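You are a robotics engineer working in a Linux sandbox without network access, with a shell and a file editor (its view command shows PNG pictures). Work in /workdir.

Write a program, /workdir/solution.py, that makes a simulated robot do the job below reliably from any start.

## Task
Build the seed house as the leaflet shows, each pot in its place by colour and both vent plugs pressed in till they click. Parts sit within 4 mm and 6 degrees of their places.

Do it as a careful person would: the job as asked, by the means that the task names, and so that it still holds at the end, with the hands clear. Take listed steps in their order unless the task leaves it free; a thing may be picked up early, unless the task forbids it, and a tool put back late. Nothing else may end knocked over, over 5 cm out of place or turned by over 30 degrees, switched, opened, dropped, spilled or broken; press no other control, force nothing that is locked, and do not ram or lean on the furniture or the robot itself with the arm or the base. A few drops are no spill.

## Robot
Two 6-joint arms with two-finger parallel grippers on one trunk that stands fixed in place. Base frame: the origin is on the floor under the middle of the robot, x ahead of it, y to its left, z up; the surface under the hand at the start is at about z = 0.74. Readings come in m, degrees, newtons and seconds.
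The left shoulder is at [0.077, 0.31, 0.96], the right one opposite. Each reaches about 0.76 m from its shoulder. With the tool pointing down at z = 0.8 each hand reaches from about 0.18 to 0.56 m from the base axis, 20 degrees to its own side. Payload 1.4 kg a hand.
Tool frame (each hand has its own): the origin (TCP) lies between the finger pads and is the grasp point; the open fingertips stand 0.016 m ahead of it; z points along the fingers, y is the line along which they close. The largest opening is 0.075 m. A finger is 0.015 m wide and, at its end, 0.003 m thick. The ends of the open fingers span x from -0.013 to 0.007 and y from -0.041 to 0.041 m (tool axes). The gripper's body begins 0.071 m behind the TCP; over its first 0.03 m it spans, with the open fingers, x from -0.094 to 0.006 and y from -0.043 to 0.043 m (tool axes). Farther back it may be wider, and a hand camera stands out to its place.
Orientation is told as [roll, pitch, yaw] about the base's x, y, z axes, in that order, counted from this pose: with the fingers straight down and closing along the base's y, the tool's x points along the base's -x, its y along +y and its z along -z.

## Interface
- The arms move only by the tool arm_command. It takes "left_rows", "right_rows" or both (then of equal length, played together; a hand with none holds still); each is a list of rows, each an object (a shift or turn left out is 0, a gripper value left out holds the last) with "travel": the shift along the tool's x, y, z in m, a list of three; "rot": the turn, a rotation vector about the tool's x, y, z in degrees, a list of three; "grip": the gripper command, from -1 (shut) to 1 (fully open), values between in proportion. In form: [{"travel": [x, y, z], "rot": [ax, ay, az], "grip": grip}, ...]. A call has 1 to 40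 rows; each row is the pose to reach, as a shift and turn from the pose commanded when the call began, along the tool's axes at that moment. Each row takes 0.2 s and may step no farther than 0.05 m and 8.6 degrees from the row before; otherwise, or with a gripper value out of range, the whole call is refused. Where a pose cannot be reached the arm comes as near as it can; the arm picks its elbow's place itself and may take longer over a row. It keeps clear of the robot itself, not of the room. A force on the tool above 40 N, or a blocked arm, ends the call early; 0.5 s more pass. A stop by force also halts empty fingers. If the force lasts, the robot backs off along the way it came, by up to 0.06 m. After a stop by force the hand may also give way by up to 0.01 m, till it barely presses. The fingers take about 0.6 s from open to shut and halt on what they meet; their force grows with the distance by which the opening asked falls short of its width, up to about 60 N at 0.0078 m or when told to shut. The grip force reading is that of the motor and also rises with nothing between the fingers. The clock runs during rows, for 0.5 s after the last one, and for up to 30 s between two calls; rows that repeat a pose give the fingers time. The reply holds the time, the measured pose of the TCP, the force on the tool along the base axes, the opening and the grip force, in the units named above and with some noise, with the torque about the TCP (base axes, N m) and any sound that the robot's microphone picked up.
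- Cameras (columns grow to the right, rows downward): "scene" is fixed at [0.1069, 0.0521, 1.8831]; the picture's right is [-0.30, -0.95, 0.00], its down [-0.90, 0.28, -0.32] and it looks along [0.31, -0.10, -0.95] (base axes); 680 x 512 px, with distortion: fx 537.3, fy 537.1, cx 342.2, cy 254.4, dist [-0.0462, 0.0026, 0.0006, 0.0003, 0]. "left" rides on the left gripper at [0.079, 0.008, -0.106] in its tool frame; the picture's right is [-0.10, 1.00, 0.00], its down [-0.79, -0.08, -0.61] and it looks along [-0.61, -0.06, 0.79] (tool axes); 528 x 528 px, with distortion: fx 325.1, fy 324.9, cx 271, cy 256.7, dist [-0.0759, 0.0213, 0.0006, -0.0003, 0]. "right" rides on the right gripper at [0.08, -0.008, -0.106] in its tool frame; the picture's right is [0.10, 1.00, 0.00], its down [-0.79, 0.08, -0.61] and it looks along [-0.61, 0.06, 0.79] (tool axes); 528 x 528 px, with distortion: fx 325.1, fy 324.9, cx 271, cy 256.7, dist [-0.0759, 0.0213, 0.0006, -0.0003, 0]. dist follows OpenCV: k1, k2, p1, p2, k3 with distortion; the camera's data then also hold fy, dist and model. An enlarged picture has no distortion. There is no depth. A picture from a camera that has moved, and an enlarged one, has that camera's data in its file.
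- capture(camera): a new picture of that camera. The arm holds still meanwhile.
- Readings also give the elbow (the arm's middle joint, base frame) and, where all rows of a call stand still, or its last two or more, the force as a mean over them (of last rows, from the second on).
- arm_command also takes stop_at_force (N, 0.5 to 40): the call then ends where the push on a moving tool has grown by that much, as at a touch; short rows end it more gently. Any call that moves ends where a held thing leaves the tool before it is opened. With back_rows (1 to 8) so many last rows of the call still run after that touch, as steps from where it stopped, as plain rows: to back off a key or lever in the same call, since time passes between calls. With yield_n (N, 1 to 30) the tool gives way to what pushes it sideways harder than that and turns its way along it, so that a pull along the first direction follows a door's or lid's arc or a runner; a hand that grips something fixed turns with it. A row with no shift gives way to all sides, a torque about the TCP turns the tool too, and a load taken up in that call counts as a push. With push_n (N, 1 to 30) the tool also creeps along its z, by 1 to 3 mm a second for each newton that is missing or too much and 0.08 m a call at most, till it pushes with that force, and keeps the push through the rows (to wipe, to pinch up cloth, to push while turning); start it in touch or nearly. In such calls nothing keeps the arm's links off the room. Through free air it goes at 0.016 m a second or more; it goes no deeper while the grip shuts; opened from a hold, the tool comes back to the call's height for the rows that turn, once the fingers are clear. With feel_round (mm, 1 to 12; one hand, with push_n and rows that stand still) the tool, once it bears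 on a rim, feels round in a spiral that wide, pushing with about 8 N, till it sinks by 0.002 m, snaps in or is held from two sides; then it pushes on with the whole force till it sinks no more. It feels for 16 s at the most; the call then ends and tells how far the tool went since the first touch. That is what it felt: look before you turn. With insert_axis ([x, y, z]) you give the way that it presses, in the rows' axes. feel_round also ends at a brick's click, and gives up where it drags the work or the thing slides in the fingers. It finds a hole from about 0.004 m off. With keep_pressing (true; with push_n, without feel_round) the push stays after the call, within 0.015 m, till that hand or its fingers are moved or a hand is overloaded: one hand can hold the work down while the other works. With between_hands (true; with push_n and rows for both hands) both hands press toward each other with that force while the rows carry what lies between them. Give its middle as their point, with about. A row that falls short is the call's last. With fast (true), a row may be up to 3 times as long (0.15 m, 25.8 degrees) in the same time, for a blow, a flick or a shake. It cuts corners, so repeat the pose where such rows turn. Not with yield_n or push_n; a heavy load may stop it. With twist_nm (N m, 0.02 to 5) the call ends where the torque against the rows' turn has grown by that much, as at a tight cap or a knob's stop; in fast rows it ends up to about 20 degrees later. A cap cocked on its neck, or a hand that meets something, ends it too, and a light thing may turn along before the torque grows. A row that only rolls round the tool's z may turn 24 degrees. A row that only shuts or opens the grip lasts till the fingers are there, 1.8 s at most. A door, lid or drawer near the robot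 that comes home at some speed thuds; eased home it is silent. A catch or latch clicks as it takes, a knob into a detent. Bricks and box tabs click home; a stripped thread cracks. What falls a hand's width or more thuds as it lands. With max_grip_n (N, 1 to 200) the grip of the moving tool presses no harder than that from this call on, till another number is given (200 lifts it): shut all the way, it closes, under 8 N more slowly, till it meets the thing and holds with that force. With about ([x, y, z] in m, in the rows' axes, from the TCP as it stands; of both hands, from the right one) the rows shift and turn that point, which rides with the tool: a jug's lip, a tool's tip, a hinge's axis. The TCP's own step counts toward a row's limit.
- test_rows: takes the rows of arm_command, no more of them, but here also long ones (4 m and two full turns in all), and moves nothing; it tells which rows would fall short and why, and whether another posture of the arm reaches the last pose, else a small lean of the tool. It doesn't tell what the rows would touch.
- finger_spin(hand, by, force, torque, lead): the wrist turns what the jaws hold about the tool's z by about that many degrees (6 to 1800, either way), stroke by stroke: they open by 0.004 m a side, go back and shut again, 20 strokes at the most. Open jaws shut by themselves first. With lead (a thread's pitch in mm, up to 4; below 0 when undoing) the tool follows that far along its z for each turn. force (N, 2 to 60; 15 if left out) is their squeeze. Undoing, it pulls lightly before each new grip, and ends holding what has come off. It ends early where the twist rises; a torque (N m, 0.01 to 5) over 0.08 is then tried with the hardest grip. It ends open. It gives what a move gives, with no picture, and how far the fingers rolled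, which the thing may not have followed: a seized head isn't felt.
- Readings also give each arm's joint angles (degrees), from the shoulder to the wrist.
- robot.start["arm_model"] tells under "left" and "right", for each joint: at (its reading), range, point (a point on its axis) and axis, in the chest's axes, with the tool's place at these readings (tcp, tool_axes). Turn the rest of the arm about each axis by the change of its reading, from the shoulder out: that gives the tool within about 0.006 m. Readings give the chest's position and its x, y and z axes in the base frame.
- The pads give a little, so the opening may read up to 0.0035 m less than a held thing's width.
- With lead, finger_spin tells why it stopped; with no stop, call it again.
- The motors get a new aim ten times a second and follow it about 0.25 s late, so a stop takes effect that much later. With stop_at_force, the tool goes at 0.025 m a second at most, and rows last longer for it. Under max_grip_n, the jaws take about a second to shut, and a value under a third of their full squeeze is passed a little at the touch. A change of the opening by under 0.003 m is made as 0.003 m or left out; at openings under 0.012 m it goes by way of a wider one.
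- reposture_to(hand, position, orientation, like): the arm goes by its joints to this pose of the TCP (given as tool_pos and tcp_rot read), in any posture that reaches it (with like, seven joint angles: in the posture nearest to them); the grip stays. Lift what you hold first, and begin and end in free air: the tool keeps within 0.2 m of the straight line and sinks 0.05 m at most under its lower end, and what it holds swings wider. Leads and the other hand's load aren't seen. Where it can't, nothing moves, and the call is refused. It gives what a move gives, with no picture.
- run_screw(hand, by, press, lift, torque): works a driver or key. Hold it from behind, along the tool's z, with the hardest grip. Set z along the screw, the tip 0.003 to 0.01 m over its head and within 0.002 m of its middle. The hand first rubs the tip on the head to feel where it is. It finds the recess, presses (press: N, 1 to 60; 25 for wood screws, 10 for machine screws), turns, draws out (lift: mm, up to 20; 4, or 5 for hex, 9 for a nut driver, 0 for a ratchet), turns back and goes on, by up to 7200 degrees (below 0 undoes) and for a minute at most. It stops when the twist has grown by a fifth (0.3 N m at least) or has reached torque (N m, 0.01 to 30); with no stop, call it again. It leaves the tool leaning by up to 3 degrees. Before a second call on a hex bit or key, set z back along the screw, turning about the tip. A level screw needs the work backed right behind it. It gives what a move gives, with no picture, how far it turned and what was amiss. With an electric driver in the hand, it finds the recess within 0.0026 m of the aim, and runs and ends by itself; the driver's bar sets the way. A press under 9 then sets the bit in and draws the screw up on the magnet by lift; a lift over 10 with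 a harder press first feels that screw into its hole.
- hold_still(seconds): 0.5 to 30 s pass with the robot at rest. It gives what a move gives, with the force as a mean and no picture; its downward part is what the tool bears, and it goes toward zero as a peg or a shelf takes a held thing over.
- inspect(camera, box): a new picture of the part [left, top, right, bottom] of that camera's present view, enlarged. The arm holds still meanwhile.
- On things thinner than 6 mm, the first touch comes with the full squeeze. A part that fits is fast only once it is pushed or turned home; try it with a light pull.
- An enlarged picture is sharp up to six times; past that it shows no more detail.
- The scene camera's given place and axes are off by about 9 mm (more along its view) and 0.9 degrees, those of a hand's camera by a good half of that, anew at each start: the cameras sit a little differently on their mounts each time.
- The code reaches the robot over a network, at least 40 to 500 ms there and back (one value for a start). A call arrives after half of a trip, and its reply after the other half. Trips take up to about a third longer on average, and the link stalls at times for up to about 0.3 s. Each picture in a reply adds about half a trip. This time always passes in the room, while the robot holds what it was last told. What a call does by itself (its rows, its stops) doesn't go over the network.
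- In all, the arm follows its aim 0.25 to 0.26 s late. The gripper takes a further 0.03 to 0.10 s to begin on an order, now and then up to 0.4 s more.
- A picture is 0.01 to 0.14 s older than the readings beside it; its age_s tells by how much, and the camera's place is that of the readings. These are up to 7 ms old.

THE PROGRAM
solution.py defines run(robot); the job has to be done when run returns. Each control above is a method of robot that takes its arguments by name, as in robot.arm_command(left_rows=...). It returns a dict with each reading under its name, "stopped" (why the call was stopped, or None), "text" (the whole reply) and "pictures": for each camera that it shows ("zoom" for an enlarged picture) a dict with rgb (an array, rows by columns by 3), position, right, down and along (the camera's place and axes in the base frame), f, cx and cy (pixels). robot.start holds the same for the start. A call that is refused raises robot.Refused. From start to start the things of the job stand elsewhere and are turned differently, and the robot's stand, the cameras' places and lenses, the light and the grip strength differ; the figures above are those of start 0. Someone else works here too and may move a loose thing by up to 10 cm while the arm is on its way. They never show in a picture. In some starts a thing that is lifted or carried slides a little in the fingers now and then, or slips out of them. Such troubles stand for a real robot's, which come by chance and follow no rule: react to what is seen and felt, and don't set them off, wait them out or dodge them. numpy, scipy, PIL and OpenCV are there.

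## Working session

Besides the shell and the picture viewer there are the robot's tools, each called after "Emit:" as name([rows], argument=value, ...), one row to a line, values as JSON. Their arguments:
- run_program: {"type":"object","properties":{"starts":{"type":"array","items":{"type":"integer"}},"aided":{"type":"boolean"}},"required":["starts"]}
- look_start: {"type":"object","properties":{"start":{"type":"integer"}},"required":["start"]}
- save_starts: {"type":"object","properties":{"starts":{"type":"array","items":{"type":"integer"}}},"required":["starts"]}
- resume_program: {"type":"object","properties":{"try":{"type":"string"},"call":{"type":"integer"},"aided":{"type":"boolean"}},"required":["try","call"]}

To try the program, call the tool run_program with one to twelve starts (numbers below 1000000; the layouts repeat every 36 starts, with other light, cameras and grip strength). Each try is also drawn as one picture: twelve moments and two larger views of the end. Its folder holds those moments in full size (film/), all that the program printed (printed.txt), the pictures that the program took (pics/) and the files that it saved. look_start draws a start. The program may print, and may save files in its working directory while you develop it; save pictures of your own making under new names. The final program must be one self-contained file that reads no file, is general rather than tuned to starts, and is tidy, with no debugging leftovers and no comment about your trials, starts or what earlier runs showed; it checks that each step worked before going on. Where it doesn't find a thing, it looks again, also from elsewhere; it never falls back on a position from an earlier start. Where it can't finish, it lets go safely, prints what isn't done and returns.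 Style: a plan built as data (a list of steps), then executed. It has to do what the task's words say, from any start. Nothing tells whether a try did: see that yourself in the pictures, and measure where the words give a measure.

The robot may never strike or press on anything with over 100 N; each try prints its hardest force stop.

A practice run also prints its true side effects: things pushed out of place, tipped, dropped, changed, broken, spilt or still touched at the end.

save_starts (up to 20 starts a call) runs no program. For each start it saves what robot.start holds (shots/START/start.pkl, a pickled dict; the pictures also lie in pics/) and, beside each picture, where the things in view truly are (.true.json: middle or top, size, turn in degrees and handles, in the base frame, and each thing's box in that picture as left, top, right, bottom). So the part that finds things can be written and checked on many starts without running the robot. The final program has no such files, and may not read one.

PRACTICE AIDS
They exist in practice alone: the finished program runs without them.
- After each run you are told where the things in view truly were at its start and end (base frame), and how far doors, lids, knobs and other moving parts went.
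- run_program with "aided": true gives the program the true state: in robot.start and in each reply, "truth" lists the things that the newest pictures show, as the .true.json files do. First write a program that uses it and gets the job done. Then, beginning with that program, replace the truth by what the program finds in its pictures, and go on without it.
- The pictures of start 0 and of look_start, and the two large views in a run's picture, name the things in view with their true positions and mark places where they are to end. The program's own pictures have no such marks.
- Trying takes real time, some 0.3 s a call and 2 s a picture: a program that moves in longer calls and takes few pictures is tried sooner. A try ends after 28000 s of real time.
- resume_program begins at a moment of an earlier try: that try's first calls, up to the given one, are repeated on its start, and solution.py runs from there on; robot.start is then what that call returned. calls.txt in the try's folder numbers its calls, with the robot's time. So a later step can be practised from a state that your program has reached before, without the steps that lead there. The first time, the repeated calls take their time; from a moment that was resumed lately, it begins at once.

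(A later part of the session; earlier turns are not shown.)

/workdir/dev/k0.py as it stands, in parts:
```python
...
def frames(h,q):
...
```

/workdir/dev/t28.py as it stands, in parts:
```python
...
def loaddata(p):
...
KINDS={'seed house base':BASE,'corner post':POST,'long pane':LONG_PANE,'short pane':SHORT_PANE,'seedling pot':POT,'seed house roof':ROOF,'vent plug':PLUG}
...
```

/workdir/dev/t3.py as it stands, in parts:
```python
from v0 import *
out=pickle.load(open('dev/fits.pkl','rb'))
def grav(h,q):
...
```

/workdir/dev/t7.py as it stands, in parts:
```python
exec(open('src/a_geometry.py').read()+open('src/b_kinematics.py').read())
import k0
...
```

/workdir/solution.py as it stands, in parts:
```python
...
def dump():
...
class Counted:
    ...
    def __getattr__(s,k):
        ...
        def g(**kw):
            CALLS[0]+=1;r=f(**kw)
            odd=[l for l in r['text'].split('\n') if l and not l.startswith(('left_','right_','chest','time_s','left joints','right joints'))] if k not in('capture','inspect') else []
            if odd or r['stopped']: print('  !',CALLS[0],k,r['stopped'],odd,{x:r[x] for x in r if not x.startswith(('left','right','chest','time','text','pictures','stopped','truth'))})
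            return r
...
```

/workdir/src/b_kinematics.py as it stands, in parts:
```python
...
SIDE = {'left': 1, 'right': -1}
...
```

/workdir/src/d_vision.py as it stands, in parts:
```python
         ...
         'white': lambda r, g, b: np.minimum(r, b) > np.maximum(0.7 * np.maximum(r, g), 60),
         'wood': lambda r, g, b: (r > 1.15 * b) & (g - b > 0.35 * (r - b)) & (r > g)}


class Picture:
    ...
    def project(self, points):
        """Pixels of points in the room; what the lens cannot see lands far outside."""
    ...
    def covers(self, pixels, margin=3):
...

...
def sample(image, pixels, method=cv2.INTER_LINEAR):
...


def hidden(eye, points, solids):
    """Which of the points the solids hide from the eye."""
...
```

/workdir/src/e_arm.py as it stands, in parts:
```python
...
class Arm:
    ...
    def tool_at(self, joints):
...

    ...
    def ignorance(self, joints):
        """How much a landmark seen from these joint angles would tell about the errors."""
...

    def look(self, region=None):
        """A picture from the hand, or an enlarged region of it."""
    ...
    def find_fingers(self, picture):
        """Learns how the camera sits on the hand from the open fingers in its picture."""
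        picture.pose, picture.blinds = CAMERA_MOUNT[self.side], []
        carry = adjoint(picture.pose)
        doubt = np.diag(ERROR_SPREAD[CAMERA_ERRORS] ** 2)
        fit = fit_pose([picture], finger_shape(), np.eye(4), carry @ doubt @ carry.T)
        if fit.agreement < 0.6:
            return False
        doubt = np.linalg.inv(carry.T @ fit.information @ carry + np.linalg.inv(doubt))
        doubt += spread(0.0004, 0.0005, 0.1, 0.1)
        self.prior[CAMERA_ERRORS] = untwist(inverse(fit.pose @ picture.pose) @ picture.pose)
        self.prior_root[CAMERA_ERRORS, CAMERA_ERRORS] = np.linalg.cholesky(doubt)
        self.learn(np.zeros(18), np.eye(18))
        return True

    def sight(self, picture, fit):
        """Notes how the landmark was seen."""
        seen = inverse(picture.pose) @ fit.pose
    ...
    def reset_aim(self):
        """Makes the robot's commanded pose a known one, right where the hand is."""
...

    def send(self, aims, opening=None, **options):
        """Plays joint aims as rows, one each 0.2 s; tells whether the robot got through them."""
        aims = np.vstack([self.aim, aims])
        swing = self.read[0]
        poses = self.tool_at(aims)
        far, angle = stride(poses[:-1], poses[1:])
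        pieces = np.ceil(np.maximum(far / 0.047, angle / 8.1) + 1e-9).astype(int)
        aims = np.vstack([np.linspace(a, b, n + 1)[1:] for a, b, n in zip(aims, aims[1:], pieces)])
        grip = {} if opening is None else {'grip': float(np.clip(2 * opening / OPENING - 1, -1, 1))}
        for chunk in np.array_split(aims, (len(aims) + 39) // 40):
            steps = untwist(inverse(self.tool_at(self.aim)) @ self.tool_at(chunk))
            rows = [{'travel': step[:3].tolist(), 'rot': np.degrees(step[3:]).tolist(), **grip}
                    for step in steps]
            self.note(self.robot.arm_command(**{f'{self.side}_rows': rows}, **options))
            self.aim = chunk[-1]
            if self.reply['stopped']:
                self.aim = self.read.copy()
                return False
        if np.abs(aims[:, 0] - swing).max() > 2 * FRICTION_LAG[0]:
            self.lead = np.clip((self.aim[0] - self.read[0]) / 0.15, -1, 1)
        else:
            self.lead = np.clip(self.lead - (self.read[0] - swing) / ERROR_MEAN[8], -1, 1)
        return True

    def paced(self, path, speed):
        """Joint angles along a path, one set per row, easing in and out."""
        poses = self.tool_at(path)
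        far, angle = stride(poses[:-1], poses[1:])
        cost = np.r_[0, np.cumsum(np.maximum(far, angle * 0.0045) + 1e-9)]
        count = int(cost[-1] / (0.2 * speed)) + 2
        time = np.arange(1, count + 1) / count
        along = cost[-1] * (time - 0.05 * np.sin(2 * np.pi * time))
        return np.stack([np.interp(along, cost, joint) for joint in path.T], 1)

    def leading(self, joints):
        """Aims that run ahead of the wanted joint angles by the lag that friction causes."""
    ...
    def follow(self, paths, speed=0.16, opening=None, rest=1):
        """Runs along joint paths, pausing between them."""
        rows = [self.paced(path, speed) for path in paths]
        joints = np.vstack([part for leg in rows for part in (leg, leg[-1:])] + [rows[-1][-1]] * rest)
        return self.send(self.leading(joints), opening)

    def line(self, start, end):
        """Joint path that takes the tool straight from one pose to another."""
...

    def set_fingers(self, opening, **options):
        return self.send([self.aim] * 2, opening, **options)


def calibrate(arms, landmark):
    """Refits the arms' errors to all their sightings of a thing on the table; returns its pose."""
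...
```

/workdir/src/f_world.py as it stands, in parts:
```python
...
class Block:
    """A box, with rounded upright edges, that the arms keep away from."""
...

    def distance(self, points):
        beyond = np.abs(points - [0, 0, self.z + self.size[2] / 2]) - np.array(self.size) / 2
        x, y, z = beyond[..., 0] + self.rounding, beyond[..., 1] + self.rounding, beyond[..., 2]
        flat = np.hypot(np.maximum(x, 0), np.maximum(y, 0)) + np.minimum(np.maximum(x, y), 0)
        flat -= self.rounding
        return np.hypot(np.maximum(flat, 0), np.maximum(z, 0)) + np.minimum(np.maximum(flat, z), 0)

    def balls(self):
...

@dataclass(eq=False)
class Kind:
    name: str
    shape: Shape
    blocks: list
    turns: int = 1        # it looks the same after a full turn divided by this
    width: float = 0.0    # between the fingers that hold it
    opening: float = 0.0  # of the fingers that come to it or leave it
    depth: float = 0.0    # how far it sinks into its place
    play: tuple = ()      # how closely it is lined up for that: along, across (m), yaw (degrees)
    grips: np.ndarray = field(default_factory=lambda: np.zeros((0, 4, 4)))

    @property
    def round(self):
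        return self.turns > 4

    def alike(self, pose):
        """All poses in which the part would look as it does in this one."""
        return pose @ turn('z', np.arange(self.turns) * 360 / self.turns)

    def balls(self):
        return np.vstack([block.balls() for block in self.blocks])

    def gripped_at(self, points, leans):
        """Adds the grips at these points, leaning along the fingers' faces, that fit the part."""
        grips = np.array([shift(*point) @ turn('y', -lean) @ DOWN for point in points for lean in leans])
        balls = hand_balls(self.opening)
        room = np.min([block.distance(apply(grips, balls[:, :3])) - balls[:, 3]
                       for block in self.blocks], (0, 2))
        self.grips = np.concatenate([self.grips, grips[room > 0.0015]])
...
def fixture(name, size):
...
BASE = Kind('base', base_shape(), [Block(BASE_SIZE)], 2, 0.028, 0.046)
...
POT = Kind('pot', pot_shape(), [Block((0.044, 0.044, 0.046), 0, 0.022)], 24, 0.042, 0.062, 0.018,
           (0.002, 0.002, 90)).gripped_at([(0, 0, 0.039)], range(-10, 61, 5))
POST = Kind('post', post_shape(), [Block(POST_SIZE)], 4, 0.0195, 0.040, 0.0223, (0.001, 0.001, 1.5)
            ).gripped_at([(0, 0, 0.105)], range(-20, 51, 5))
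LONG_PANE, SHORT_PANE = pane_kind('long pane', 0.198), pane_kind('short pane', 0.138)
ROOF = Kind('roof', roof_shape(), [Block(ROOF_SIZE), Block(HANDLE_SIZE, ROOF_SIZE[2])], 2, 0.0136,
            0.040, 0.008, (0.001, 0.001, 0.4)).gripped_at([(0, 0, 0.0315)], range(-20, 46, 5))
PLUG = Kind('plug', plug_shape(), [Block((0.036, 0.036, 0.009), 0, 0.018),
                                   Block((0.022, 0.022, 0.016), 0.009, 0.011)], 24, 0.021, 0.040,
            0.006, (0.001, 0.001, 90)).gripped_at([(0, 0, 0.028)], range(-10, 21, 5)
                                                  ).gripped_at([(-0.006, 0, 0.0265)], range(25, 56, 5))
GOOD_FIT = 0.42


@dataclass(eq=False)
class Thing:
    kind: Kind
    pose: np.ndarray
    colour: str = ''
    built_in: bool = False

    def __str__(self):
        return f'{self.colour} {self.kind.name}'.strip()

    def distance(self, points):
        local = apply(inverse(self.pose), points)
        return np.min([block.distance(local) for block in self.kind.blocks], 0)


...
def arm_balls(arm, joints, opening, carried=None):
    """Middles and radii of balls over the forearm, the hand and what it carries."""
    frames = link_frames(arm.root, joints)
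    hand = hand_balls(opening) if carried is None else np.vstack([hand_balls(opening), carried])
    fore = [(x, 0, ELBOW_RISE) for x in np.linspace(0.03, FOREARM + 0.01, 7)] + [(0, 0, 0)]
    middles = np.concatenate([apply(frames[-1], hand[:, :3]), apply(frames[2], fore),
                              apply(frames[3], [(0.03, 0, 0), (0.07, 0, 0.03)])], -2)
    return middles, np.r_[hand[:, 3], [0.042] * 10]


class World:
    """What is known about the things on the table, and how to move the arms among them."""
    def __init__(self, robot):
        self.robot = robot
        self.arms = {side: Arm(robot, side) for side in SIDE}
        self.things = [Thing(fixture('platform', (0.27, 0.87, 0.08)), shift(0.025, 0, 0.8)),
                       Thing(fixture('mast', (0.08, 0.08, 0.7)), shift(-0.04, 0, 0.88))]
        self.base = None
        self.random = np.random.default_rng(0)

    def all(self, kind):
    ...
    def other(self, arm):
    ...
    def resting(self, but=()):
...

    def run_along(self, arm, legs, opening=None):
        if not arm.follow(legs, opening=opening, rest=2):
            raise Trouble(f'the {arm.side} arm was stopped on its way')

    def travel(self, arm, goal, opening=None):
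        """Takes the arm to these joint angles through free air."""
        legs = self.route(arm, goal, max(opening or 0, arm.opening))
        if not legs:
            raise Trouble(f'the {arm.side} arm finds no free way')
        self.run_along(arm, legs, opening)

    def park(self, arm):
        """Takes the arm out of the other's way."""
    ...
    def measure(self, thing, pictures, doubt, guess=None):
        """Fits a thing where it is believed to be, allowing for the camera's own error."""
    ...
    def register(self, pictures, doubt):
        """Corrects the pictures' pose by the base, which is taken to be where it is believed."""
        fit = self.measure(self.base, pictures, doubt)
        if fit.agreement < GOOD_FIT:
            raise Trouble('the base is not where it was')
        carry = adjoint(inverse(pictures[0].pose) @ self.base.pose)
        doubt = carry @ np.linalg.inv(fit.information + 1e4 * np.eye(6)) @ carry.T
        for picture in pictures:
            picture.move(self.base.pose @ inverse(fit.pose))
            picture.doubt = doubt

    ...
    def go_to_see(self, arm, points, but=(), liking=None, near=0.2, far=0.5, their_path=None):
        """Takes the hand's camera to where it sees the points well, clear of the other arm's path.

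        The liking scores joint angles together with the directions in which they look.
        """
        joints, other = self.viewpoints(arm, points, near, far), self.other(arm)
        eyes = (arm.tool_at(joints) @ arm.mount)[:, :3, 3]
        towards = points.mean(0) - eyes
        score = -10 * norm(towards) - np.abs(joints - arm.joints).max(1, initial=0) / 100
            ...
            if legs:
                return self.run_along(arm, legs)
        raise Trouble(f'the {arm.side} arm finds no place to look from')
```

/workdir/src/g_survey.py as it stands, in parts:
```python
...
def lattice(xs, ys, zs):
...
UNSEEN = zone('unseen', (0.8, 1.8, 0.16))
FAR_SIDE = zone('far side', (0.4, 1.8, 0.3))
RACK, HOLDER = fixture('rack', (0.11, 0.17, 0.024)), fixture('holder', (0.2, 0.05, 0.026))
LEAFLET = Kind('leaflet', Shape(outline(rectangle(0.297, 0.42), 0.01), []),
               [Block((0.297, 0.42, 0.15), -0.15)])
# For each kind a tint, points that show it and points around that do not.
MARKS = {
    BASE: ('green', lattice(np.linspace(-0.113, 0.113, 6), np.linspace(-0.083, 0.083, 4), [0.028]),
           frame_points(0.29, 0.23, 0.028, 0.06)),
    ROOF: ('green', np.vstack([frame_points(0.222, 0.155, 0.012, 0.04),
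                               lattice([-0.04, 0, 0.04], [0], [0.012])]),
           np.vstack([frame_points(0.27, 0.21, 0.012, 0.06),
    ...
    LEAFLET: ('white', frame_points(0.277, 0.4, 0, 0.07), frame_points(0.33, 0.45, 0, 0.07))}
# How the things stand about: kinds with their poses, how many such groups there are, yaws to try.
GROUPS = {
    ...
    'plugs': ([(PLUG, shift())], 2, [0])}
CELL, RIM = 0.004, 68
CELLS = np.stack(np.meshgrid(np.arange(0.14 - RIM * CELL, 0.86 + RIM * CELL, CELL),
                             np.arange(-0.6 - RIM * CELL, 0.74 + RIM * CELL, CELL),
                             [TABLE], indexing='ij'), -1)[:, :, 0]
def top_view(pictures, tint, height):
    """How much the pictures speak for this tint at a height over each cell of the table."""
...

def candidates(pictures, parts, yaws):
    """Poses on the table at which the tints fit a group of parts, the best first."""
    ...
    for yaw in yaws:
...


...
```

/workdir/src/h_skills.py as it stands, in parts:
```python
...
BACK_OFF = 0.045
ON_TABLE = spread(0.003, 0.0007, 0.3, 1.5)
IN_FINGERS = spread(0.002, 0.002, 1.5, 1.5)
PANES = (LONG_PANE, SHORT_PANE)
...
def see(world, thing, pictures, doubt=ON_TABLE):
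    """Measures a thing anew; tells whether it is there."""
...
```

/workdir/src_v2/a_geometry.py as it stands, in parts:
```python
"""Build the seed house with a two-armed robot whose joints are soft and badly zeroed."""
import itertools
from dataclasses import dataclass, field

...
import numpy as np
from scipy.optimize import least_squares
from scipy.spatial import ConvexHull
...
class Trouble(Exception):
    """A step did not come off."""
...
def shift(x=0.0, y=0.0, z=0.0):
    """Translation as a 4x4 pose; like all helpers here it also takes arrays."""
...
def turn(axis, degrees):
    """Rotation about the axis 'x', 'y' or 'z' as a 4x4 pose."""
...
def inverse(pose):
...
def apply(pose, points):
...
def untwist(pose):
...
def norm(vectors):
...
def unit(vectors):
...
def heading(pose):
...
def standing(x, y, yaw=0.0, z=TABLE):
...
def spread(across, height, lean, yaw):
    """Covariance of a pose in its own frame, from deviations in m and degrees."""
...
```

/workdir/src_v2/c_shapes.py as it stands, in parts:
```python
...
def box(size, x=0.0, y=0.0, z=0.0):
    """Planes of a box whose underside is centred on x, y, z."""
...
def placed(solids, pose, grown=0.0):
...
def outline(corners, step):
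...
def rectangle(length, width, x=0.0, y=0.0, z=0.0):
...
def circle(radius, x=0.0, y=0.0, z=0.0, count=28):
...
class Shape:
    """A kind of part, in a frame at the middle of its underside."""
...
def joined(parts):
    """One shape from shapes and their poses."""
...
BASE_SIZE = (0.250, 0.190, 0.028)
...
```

View /workdir/start0/pics/000_scene.png

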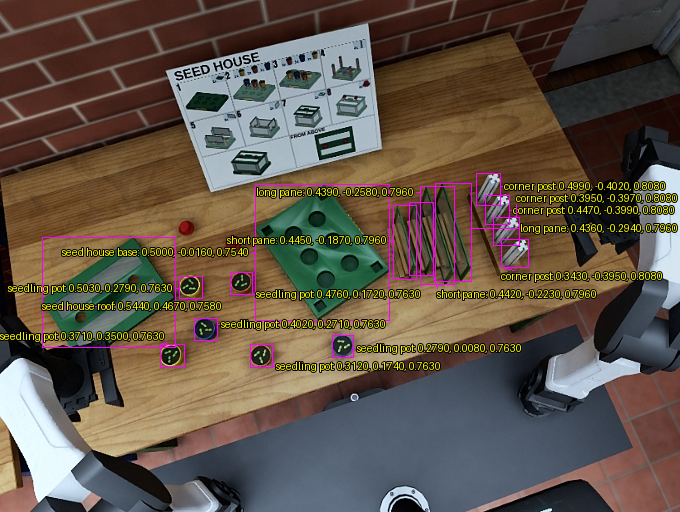

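```bash
cd /workdir; cp -r src src_v3; python3 - <<'E'
import re
def sub(f,a,b,n=1):
    s=open(f).read();assert a in s,(f,a);open(f,'w').write(s.replace(a,b,n))
f='src/a_geometry.py'
sub(f,'import least_squares','import least_squares, linear_sum_assignment')
f='src/e_arm.py'
sub(f,'''"""Plays joint aims as rows, one each 0.2 s; tells whether the robot got through them."""''','''"""Plays joint aims as rows, one each 0.2 s."""''')
sub(f,'''            if self.reply['stopped']:
                self.aim = self.read.copy()
                return False
''','''            cause = self.reply['stopped'] or 'out of reach' * ('out of reach' in self.reply['text'])
            if cause:
                self.reset_aim()
                raise Trouble(f'the {self.side} arm fell short: {cause}')
''')
sub(f,'''-1, 1)
        return True

    def paced''','''-1, 1)

    def paced''')
sub(f,"return self.send(self.leading(joints), opening)","self.send(self.leading(joints), opening)")
sub(f,'''    def set_fingers(self, opening, **options):
        return self.send([self.aim] * 2, opening, **options)
''','''    def slide_to(self, tool, speed=0.06):
        self.follow([self.line(self.tool, tool)], speed, rest=2)

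    def set_fingers(self, opening):
        self.send([self.aim] * 2, opening)

    def holds(self):
        return self.load is not None and abs(self.opening / self.load.kind.width - 0.9) < 0.55
''')
sub(f,"def send(self, aims, opening=None, **options):","def send(self, aims, opening=None):")
sub(f,"rows}, **options))","rows}))")
f='src/f_world.py'
sub(f,'''    middles = np.concatenate([apply(frames[-1], hand[:, :3]), apply(frames[2], fore),
                              apply(frames[3], [(0.03, 0, 0), (0.07, 0, 0.03)])], -2)
    return middles, np.r_[hand[:, 3], [0.042] * 10]''','''    middles = np.concatenate([apply(frames[-1], hand[:, :3]), apply(frames[2], fore),
                              apply(frames[3], [(0.03, 0, 0), (0.07, 0, 0.03)]),
                              apply(frames[1], [(0, 0, z) for z in (0, 0.07, 0.14, 0.2)])], -2)
    return middles, np.r_[hand[:, 3], [0.042] * 14]''')
sub(f,'''"""Middles and radii of balls over the forearm, the hand and what it carries."""''','''"""Middles and radii of balls over the arm, the hand and what it carries."""''')
sub(f,'''    def run_along(self, arm, legs, opening=None):
        if not arm.follow(legs, opening=opening, rest=2):
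            raise Trouble(f'the {arm.side} arm was stopped on its way')

''','')
sub(f,"self.run_along(arm, legs, opening)","arm.follow(legs, opening=opening, rest=2)")
sub(f,"return self.run_along(arm, legs)","return arm.follow(legs, rest=2)")
sub(f,'''    colour: str = ''
    built_in: bool = False
''','''    hue: float = 0.0
    colour: str = ''
    built_in: bool = False
    lost: bool = False
''')
sub(f,'''    def distance(self, points):
        local = apply(inverse(self.pose), points)''','''    def missing(self):
        """Notes that the thing has to be looked for, and gives the trouble to raise."""
        self.lost = True
        return Trouble(f'the {self} is not where it was')

    def distance(self, points):
        local = apply(inverse(self.pose), points)''')
sub(f,"raise Trouble('the base is not where it was')","raise self.base.missing()")
sub(f,"        self.base = None\n","        self.base, self.table = None, None\n")
sub('src/d_vision.py',''',
         'wood': lambda r, g, b: (r > 1.15 * b) & (g - b > 0.35 * (r - b)) & (r > g)}''','}')

f='src/g_survey.py'
s=open(f).read()
s=s.replace('''LEAFLET = Kind('leaflet', Shape(outline(rectangle(0.297, 0.42), 0.01), []),
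               [Block((0.297, 0.42, 0.15), -0.15)])''','''LEAFLET = Kind('leaflet', Shape(outline(rectangle(0.297, 0.42), 0.01),
                                [box((0.295, 0.418, 0.001), z=-0.001)]),
               [Block((0.297, 0.42, 0.15), -0.15)])''')
a=s.index('# How the things stand about');b=s.index('CELL, RIM')
s=s[:a]+'''

@dataclass(eq=False)
class Group:
    """Parts that stand on the table together."""
    parts: list       # of kinds and their poses
    yaws: range       # to try
    agreement: float  # of its edges with a picture, from which on it counts as seen
    count: int = 1

    def missing(self, world):
        return self.count - len(world.all(self.parts[0][0]))


GROUPS = {group.parts[0][0]: group for group in [
    Group([(BASE, shift())], range(0, 180, 4), 0.55),
    Group([(LEAFLET, shift(z=0.129) @ turn('y', -60))], range(-40, 41, 3), 0.55),
    Group([(ROOF, shift())], range(0, 180, 4), 0.55),
    Group([(RACK, shift())] + [(kind, shift(0, 0.036 * i - 0.054, 0.006)) for i, kind in enumerate(
        [LONG_PANE, LONG_PANE, SHORT_PANE, SHORT_PANE])], range(0, 360, 3), 0.55),
    Group([(HOLDER, shift())] + [(POST, shift(0.052 * i - 0.078, 0, 0.006)) for i in range(4)],
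          range(0, 180, 3), 0.55),
    Group([(POT, shift())], range(1), 0.6, 6),
    Group([(PLUG, shift())], range(1), 0.5, 2)]}
HUES = {'orange': 23, 'yellow': 46, 'blue': -140}
SURVEY_SPOTS = {'left': [(0.3, 0.25), (0.6, 0.2), (0.6, 0.48), (0.35, 0.52)],
                'right': [(0.3, 0), (0.58, -0.05), (0.42, -0.2), (0.42, -0.4)]}
AROUND = [(0, 0), (-0.06, 0.08), (0.06, -0.08), (-0.06, -0.08), (0.06, 0.08)]
'''+s[b:s.index('def candidates')]+'''def candidates(pictures, group):
    """Poses on the table at which the tints fit a group, the best first."""
    points, keys, weights = zip(*[
        (point, (MARKS[kind][0], round(point[2], 3)), sign / len(marks) / len(group.parts))
        for kind, place in group.parts if kind in MARKS
        for sign, marks in zip((1, -1), MARKS[kind][1:]) for point in apply(place, marks)])
    views = {key: top_view(pictures, *key) for key in set(keys)}
    rows, columns = np.array(CELLS.shape[:2]) - 2 * RIM
    best, best_yaw = np.zeros((2, rows, columns), np.float32)
    for yaw in group.yaws:
        cells = np.round(apply(turn('z', yaw), points)[:, :2] / CELL).astype(int) + RIM
        score = sum(weight * views[key][i:i + rows, j:j + columns]
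                    for key, weight, (i, j) in zip(keys, weights, np.clip(cells, 0, 2 * RIM)))
        score = cv2.GaussianBlur(score, (0, 0), 0.8)
        best, best_yaw = np.maximum(best, score), np.where(score > best, yaw, best_yaw)
    peaks = np.argwhere((best > 0.2) & (best == cv2.dilate(best, np.ones((9, 9)))))
    return [standing(*CELLS[i + RIM, j + RIM, :2], best_yaw[i, j])
            for i, j in sorted(peaks, key=lambda peak: -best[tuple(peak)])]


def best_views(world, pictures, thing):
    """Fits of a thing in the three pictures that show most of it from nearest by."""
    points, blinds = apply(thing.pose, thing.kind.shape.edges[:, :3]), world.blinds([thing])

    def shown(picture):
        eye = picture.pose[:3, 3]
        share = np.mean(picture.covers(picture.project(points))
                        & ~hidden(eye, points, picture.blinds + blinds))
        return (share > 0.45) * share ** 2 / norm(eye - thing.pose[:3, 3])

    for picture in sorted(filter(shown, pictures), key=shown, reverse=True)[:3]:
        yield picture, world.measure(thing, [picture], spread(0.004, 0.001, 0.3, 2))


def sightings(world, pictures, group):
    """Poses at which the pictures show a group where nothing is known to be."""
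    kind, misses = group.parts[0][0], 0
    if not kind.round:
        kind = Kind('group', joined([(part.shape, place) for part, place in group.parts
                                     if part in MARKS]), [])
    for guess in candidates(pictures, group)[:60]:
        known = [thing for thing in world.resting() if len(thing.kind.shape.edges)]
        if misses > 24 or any(thing.distance(guess[:3, 3] + [0, 0, 0.01]) < 0.015 for thing in known):
            continue
        for _, fit in best_views(world, pictures, Thing(kind, guess)):
            if fit.agreement > group.agreement:
                yield standing(*fit.pose[:2, 3], heading(fit.pose))
                break
            misses += 1


def detect(world, pictures, group):
    """Adds to the world what the pictures show of a group; tells whether that is all of it."""
    for pose in itertools.islice(sightings(world, pictures, group), group.missing(world)):
        world.things += [Thing(kind, pose @ place) for kind, place in group.parts]
    return not group.missing(world)


def hue(picture, pose):
    """The hue in degrees of a pot's rim and wall."""
    wall = [(0.0211, 0.0462), (0.0222, 0.043), (0.0222, 0.039), (0.0202, 0.028), (0.019, 0.02)]
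    points = apply(pose, np.vstack([circle(radius, z=z)[:, :3] for radius, z in wall]))
    points = points[~hidden(picture.pose[:3, 3], points, placed(POT.shape.solids, pose))]
    red, green, blue = np.median(sample(picture.rgb, picture.project(points)[None])[0], 0)
    return np.degrees(np.arctan2(np.sqrt(3) * (green - blue), 2 * red - green - blue))


def name_colours(world):
    """Gives each colour to the two pots whose hues fit it best."""
    pots, names = world.all(POT), 2 * list(HUES)
    misfit = [[-np.cos(np.radians(pot.hue - HUES[name])) for name in names] for pot in pots]
    for index, name in zip(*linear_sum_assignment(misfit)):
        pots[index].colour = names[name]


def look_at(world, arm, x, y):
    """A picture of the table around a spot, from well above."""
    def liking(joints, towards):
        return 25 * (arm.tool_at(joints) @ arm.mount)[:, 2, 3] - 4 * towards[:, 2]

    world.park(world.other(arm))
    world.go_to_see(arm, apply(standing(x, y), rectangle(0.16, 0.16)), liking=liking,
                    near=0.27, far=0.6)
    return world.look(arm)[0]


def looks_at(world, arm, spots):
    """Pictures of those spots that the hand can get to see."""
    for x, y in spots:
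        with contextlib.suppress(Trouble):
            yield look_at(world, arm, x, y)


def wake(world, arm):
    """Learns how the camera sits on the hand, trying other backgrounds if need be."""
    arm.reset_aim()
    for _ in range(6):
        if arm.find_fingers(arm.look()):
            return
        world.travel(arm, arm.joints - [6 * SIDE[arm.side], 0, 0, 5, 0, 0])
    raise Trouble(f'the {arm.side} camera does not show the fingers')


def find_base(world):
    pictures = []
    for arm in reversed(world.arms.values()):
        for picture in looks_at(world, arm, np.add((0.42, 0.03), AROUND)):
            if detect(world, [picture], GROUPS[BASE]):
                world.base = world.all(BASE)[0]
                return
    raise Trouble('the base is not to be found')


def get_to_know(world, arm):
    """Learns the arm's errors by looking at the base from where they are least known."""
    base = world.base
    world.park(world.other(arm))
    for _ in range(12):
        points = apply(base.pose, rectangle(0.22, 0.16, z=BASE_SIZE[2]))
        world.go_to_see(arm, points, [base], near=0.2, far=0.42,
                        liking=lambda joints, towards: arm.ignorance(joints) - 3 * towards[:, 2])
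        pictures = world.look(arm)
        fit = world.measure(base, pictures, spread(0.008, 0.002, 0.3, 2))
        if fit.agreement > 0.6:
            arm.sight(pictures[0], fit)
            base.pose = calibrate([arm for arm in world.arms.values() if arm.sightings], fit.pose)
        if len(arm.sightings) >= 6:
            return
    raise Trouble(f'the {arm.side} hand does not get to see the base')


def find_parts(world):
    """Looks the table over, from other places each time, till all things are found."""
    pictures = []
    for offset in AROUND[:4]:
        for side, spots in SURVEY_SPOTS.items():
            pictures += looks_at(world, world.arms[side], np.add(spots, offset))
        if all([detect(world, pictures, group) for group in GROUPS.values()]):
            break
    missing = [kind.name for kind, group in GROUPS.items() if group.missing(world)]
    if missing:
        raise Trouble('not found: ' + ', '.join(missing))
    for pot in world.all(POT):
        picture, fit = max(best_views(world, pictures, pot), key=lambda view: view[1].agreement)
        pot.hue = hue(picture, fit.pose)
    name_colours(world)


def read_label(world):
    """Turns the base's frame so that the side with the bright label is that of its -y."""
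    base = world.base
    face = lattice(np.linspace(-0.11, 0.11, 45), [-BASE_SIZE[1] / 2 - 0.001], [0.009, 0.014, 0.019])
    views = [(arm, pose) for arm in world.arms.values() for pose in BASE.alike(base.pose)]
    views.sort(key=lambda view: unit(view[0].root - view[1][:3, 3]) @ view[1][:3, 1])
    for arm, pose in 2 * views:
        with contextlib.suppress(Trouble):
            world.park(world.other(arm))
            world.go_to_see(arm, apply(pose, np.vstack([face[::7], face[::7] + [0, 0.1, 0.02]])), [base],
                            lambda _, towards, inward=pose[:3, 1]: 8 * np.minimum(towards @ inward, 0.7))
            picture = world.look(arm)[0]
            world.register([picture], ON_TABLE)
            points, eye = apply(pose, face), picture.pose[:3, 3]
            shown = ~hidden(eye, points, picture.blinds + world.blinds([base]))
            red = sample(picture.rgb, picture.project(points)[None])[0, :, 0] + 15.0
            middle, ends = shown & (np.abs(face[:, 0]) < 0.04), shown & (np.abs(face[:, 0]) > 0.06)
            if min(middle.sum(), ends.sum()) > 15 and unit(pose[:3, 3] - eye) @ pose[:3, 1] > 0.3:
                contrast = np.percentile(red[middle], 70) / np.percentile(red[ends], 70)
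                if abs(contrast - 1.5) > 0.2:
                    base.pose = pose @ turn('z', 180 * (contrast < 1.5))
                    return
    raise Trouble("the base's label is not to be seen")


def survey(world):
    """Calibrates the arms and finds all things, keeping well above the table till then."""
    unknown = [Thing(UNSEEN, standing(0.55, 0.1)), Thing(FAR_SIDE, standing(0.78, 0.1))]
    world.things += unknown
    for arm in world.arms.values():
        wake(world, arm)
    find_base(world)
    for arm in reversed(world.arms.values()):
        get_to_know(world, arm)
    find_parts(world)
    world.things = [thing for thing in world.things if thing not in unknown]
    points = np.vstack([apply(thing.pose, thing.kind.balls()[:, :3]) for thing in world.things
                        if thing.kind in GROUPS and thing.kind is not LEAFLET])
    world.table = points[:, :2].min(0), points[:, :2].max(0)
    read_label(world)
'''
s=s.replace("def find_base(world):\n    pictures = []\n","def find_base(world):\n")
open(f,'w').write(s)
sub('src/a_geometry.py','import itertools\n','import contextlib\nimport itertools\n')
sub('src/h_skills.py','ON_TABLE = spread(0.003, 0.0007, 0.3, 1.5)\n','')
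sub('src/f_world.py','GOOD_FIT = 0.42\n','GOOD_FIT = 0.42\nON_TABLE = spread(0.003, 0.0007, 0.3, 1.5)\n')
E
cat > dev/harness.py <<'E'
import pickle,time,json,sys,os,traceback
np.set_printoptions(precision=2,suppress=True,linewidth=170)
def mm(T): return (untwist(T)*np.r_[[1000]*3,[57.3]*3]).round(1)
def note(*a): print('%4d'%CALLS[0],*a,file=open('trace.txt','a'))
CALLS=[0];FITS=[0];WORLD=[]
def kind_of(shape): return next((v.name for v in list(globals().values()) if isinstance(v,Kind) and v.shape is shape),'?')
_fit_pose=fit_pose
def fit_pose(pictures,shape,guess,doubt,blinds=()):
    fit=_fit_pose(pictures,shape,guess,doubt,blinds);name=kind_of(shape)
    note('      fit',name,round(fit.agreement,2),fit.points,mm(inverse(guess)@fit.pose),'#%d'%FITS[0])
    ps=[{k:v for k,v in vars(p).items() if k not in('maps','rgb')}|{'rgb':cv2.imencode('.jpg',p.rgb,[cv2.IMWRITE_JPEG_QUALITY,95])[1]} for p in pictures]
    pickle.dump(dict(pics=ps,kind=name,shape=vars(shape) if name=='?' else None,guess=guess,doubt=doubt,fit=fit.pose,agreement=fit.agreement,blinds=list(blinds)),open('fits.pkl','ab'));FITS[0]+=1
    return fit
def all_kinds(): return {v.name:v for v in globals().values() if isinstance(v,Kind)}
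def save_state(W,name):
    st=dict(arms={h:{k:v for k,v in vars(a).items() if k not in('robot','load','reply')} for h,a in W.arms.items()},load={h:W.things.index(a.load) if a.load else None for h,a in W.arms.items()},
        things=[dict(vars(t),kind=t.kind.name,size=t.kind.blocks[0].size) for t in W.things],calls=CALLS[0],table=W.table)
    pickle.dump(st,open(name+'.pkl','wb'));note('STATE',name)
def load_state(robot,path):
    st=pickle.load(open(path,'rb'));W=World(robot);K=all_kinds();W.things=[]
    for t in st['things']:
        size=t.pop('size');W.things.append(Thing(**dict(t,kind=K.get(t['kind']) or fixture(t['kind'],size))))
    CALLS[0]=st['calls'];W.base=W.all(BASE)[0];W.table=st['table']
    for h,a in W.arms.items():
        a.__dict__.update(st['arms'][h]);a.load=None if st['load'][h] is None else W.things[st['load'][h]]
    return W
class Counted:
    def __init__(s,r): s.r=r;s.start=r.start;s.Refused=r.Refused
    def __getattr__(s,k):
        f=getattr(s.r,k)
        def g(**kw):
            CALLS[0]+=1;r=f(**kw)
            odd=[l for l in r['text'].split('\n') if l and not l.startswith(('left_','right_','chest','time_s','left joints','right joints'))] if k not in('capture','inspect') else []
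            if odd or r['stopped']: note('  !',k,r['stopped'],odd)
            return r
        return g
_init=Trouble.__init__
def _trouble(self,*a): note('  TROUBLE',*a);_init(self,*a)
Trouble.__init__=_trouble
def traced(name,show):
    f=globals()[name]
    def g(*a,**k):
        r=f(*a,**k);show(r,*a,**k);return r
    globals()[name]=g
E
cat > dev/x13.py <<'E'
_pc=np.percentile
def run(robot):
    W=World(Counted(robot));t0=time.process_time()
    vals=[]
    def pc(a,q): vals.append(_pc(a,q));return vals[-1]
    np.percentile=pc
    try:
        survey(W);save_state(W,'survey')
        print('calls',CALLS[0],'cpu',round(time.process_time()-t0),'label',np.round(vals),'base',W.base.pose[:2,3],heading(W.base.pose).round(),'hues',sorted(round(p.hue) for p in W.all(POT)),W.table)
    except Trouble as t: print('TROUBLE',t)
E
dev/mk.sh dev/x13.py; cat > dev/t38.py <<'E'
exec(open('/workdir/dev/t28.py').read().split("if __name__")[0])
class FakeRobot:
    def __init__(s,n): s.start=pickle.load(open(f'/workdir/shots/{n%36}/start.pkl','rb'))
for s in map(int,sys.argv[1:]):
    p=glob.glob(f'runs/03[01]_start{s}')[0];D=loaddata(p);W=World(FakeRobot(s));P=[e['pic'] for e in D['shots'] if e['tag']=='survey'];t0=time.time()
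    first=detect(W,[D['shots'][0]['pic']],GROUPS[BASE]);W.things=W.things[:2]
    ok=[detect(W,P,g) for g in GROUPS.values()]
    for pot in W.all(POT):
        picture, fit = max(best_views(W, P, pot), key=lambda view: view[1].agreement);pot.hue = hue(picture, fit.pose)
    name_colours(W)
    err=max(min([norm(t.pose[:2,3]-u['centre'][:2]) for t in W.all(KINDS[u['name']])],default=9) for u in D['truth'])
    print(s,first,np.int8(ok),sorted((p.colour[0],round(p.hue)) for p in W.all(POT)),'err %.0f'%(err*1000),'t %.0f'%(time.time()-t0),flush=True)
E
(python3 dev/t38.py 0 1 2 3 4 5 6 7 8 9 10 11 > /tmp/a1 & python3 dev/t38.py 12 13 14 15 16 17 18 19 20 21 22 23 > /tmp/a2; wait; cat /tmp/a1 /tmp/a2 | tr -d "'(),")
```

```text
0 True [1 1 1 1 1 1 1] [b -127 b -101 o 17 o 19 y 41 y 43] err 8 t 9
1 True [1 1 1 1 1 1 1] [b -140 b -136 o 22 o 23 y 47 y 48] err 18 t 8
2 True [1 1 1 1 1 1 1] [b -133 b -116 o 18 o 21 y 43 y 45] err 11 t 9
3 True [1 1 1 1 1 1 1] [b -125 b -118 o 21 o 22 y 47 y 48] err 11 t 9
4 True [1 1 1 1 1 1 1] [b -127 b -76 o 17 o 17 y 41 y 42] err 17 t 10
5 True [1 1 1 1 1 1 1] [b -130 b -112 o 16 o 23 y 44 y 44] err 10 t 8
6 True [1 1 1 1 1 1 1] [b -128 b -128 o 19 o 19 y 49 y 50] err 14 t 9
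7 True [1 1 1 1 1 1 1] [b -135 b -114 o 18 o 18 y 33 y 43] err 10 t 9
8 True [1 1 1 1 1 1 1] [b -112 b -112 o 18 o 19 y 44 y 46] err 25 t 9
9 True [1 1 1 1 1 0 1] [b -127 b -127 o 21 y 36 y 43] err 108 t 10
10 True [1 1 1 1 1 1 1] [b -134 b -121 o 17 o 20 y 47 y 48] err 13 t 6
11 True [1 1 1 1 1 1 1] [b -125 b 174 o 24 o 29 y 50 y 55] err 17 t 5
12 True [1 1 1 1 1 0 1] [b -120 b -117 o 17 o 17 y 42] err 68 t 8
13 True [1 1 1 1 1 1 1] [b -134 b -119 o 18 o 24 y 45 y 46] err 9 t 8
14 True [1 1 1 1 1 1 1] [b -118 b -113 o 17 o 21 y 44 y 46] err 6 t 7
15 True [1 1 1 1 1 1 1] [b -145 b -123 o 17 o 18 y 42 y 50] err 6 t 8
16 True [1 1 1 1 1 1 1] [b -145 b -131 o 19 o 21 y 44 y 46] err 10 t 8
17 True [1 1 1 1 1 1 1] [b -141 b -129 o 17 o 18 y 30 y 45] err 8 t 9
18 True [1 1 1 1 1 1 1] [b -123 b -113 o 22 o 23 y 45 y 49] err 6 t 7
19 True [1 1 1 1 1 1 1] [b -124 b -124 o 15 o 19 y 45 y 47] err 5 t 8
20 True [1 1 1 1 1 1 1] [b -138 b -129 o 25 o 25 y 49 y 52] err 8 t 7
21 False [1 1 1 1 1 1 1] [b -130 b -128 o 20 o 20 y 39 y 48] err 10 t 10
22 True [1 1 1 1 1 1 1] [b -137 b -101 o 15 o 20 y 41 y 43] err 9 t 7
23 True [1 1 1 1 1 1 1] [b -132 b -94 o 17 o 21 y 46 y 47] err 7 t 6
```

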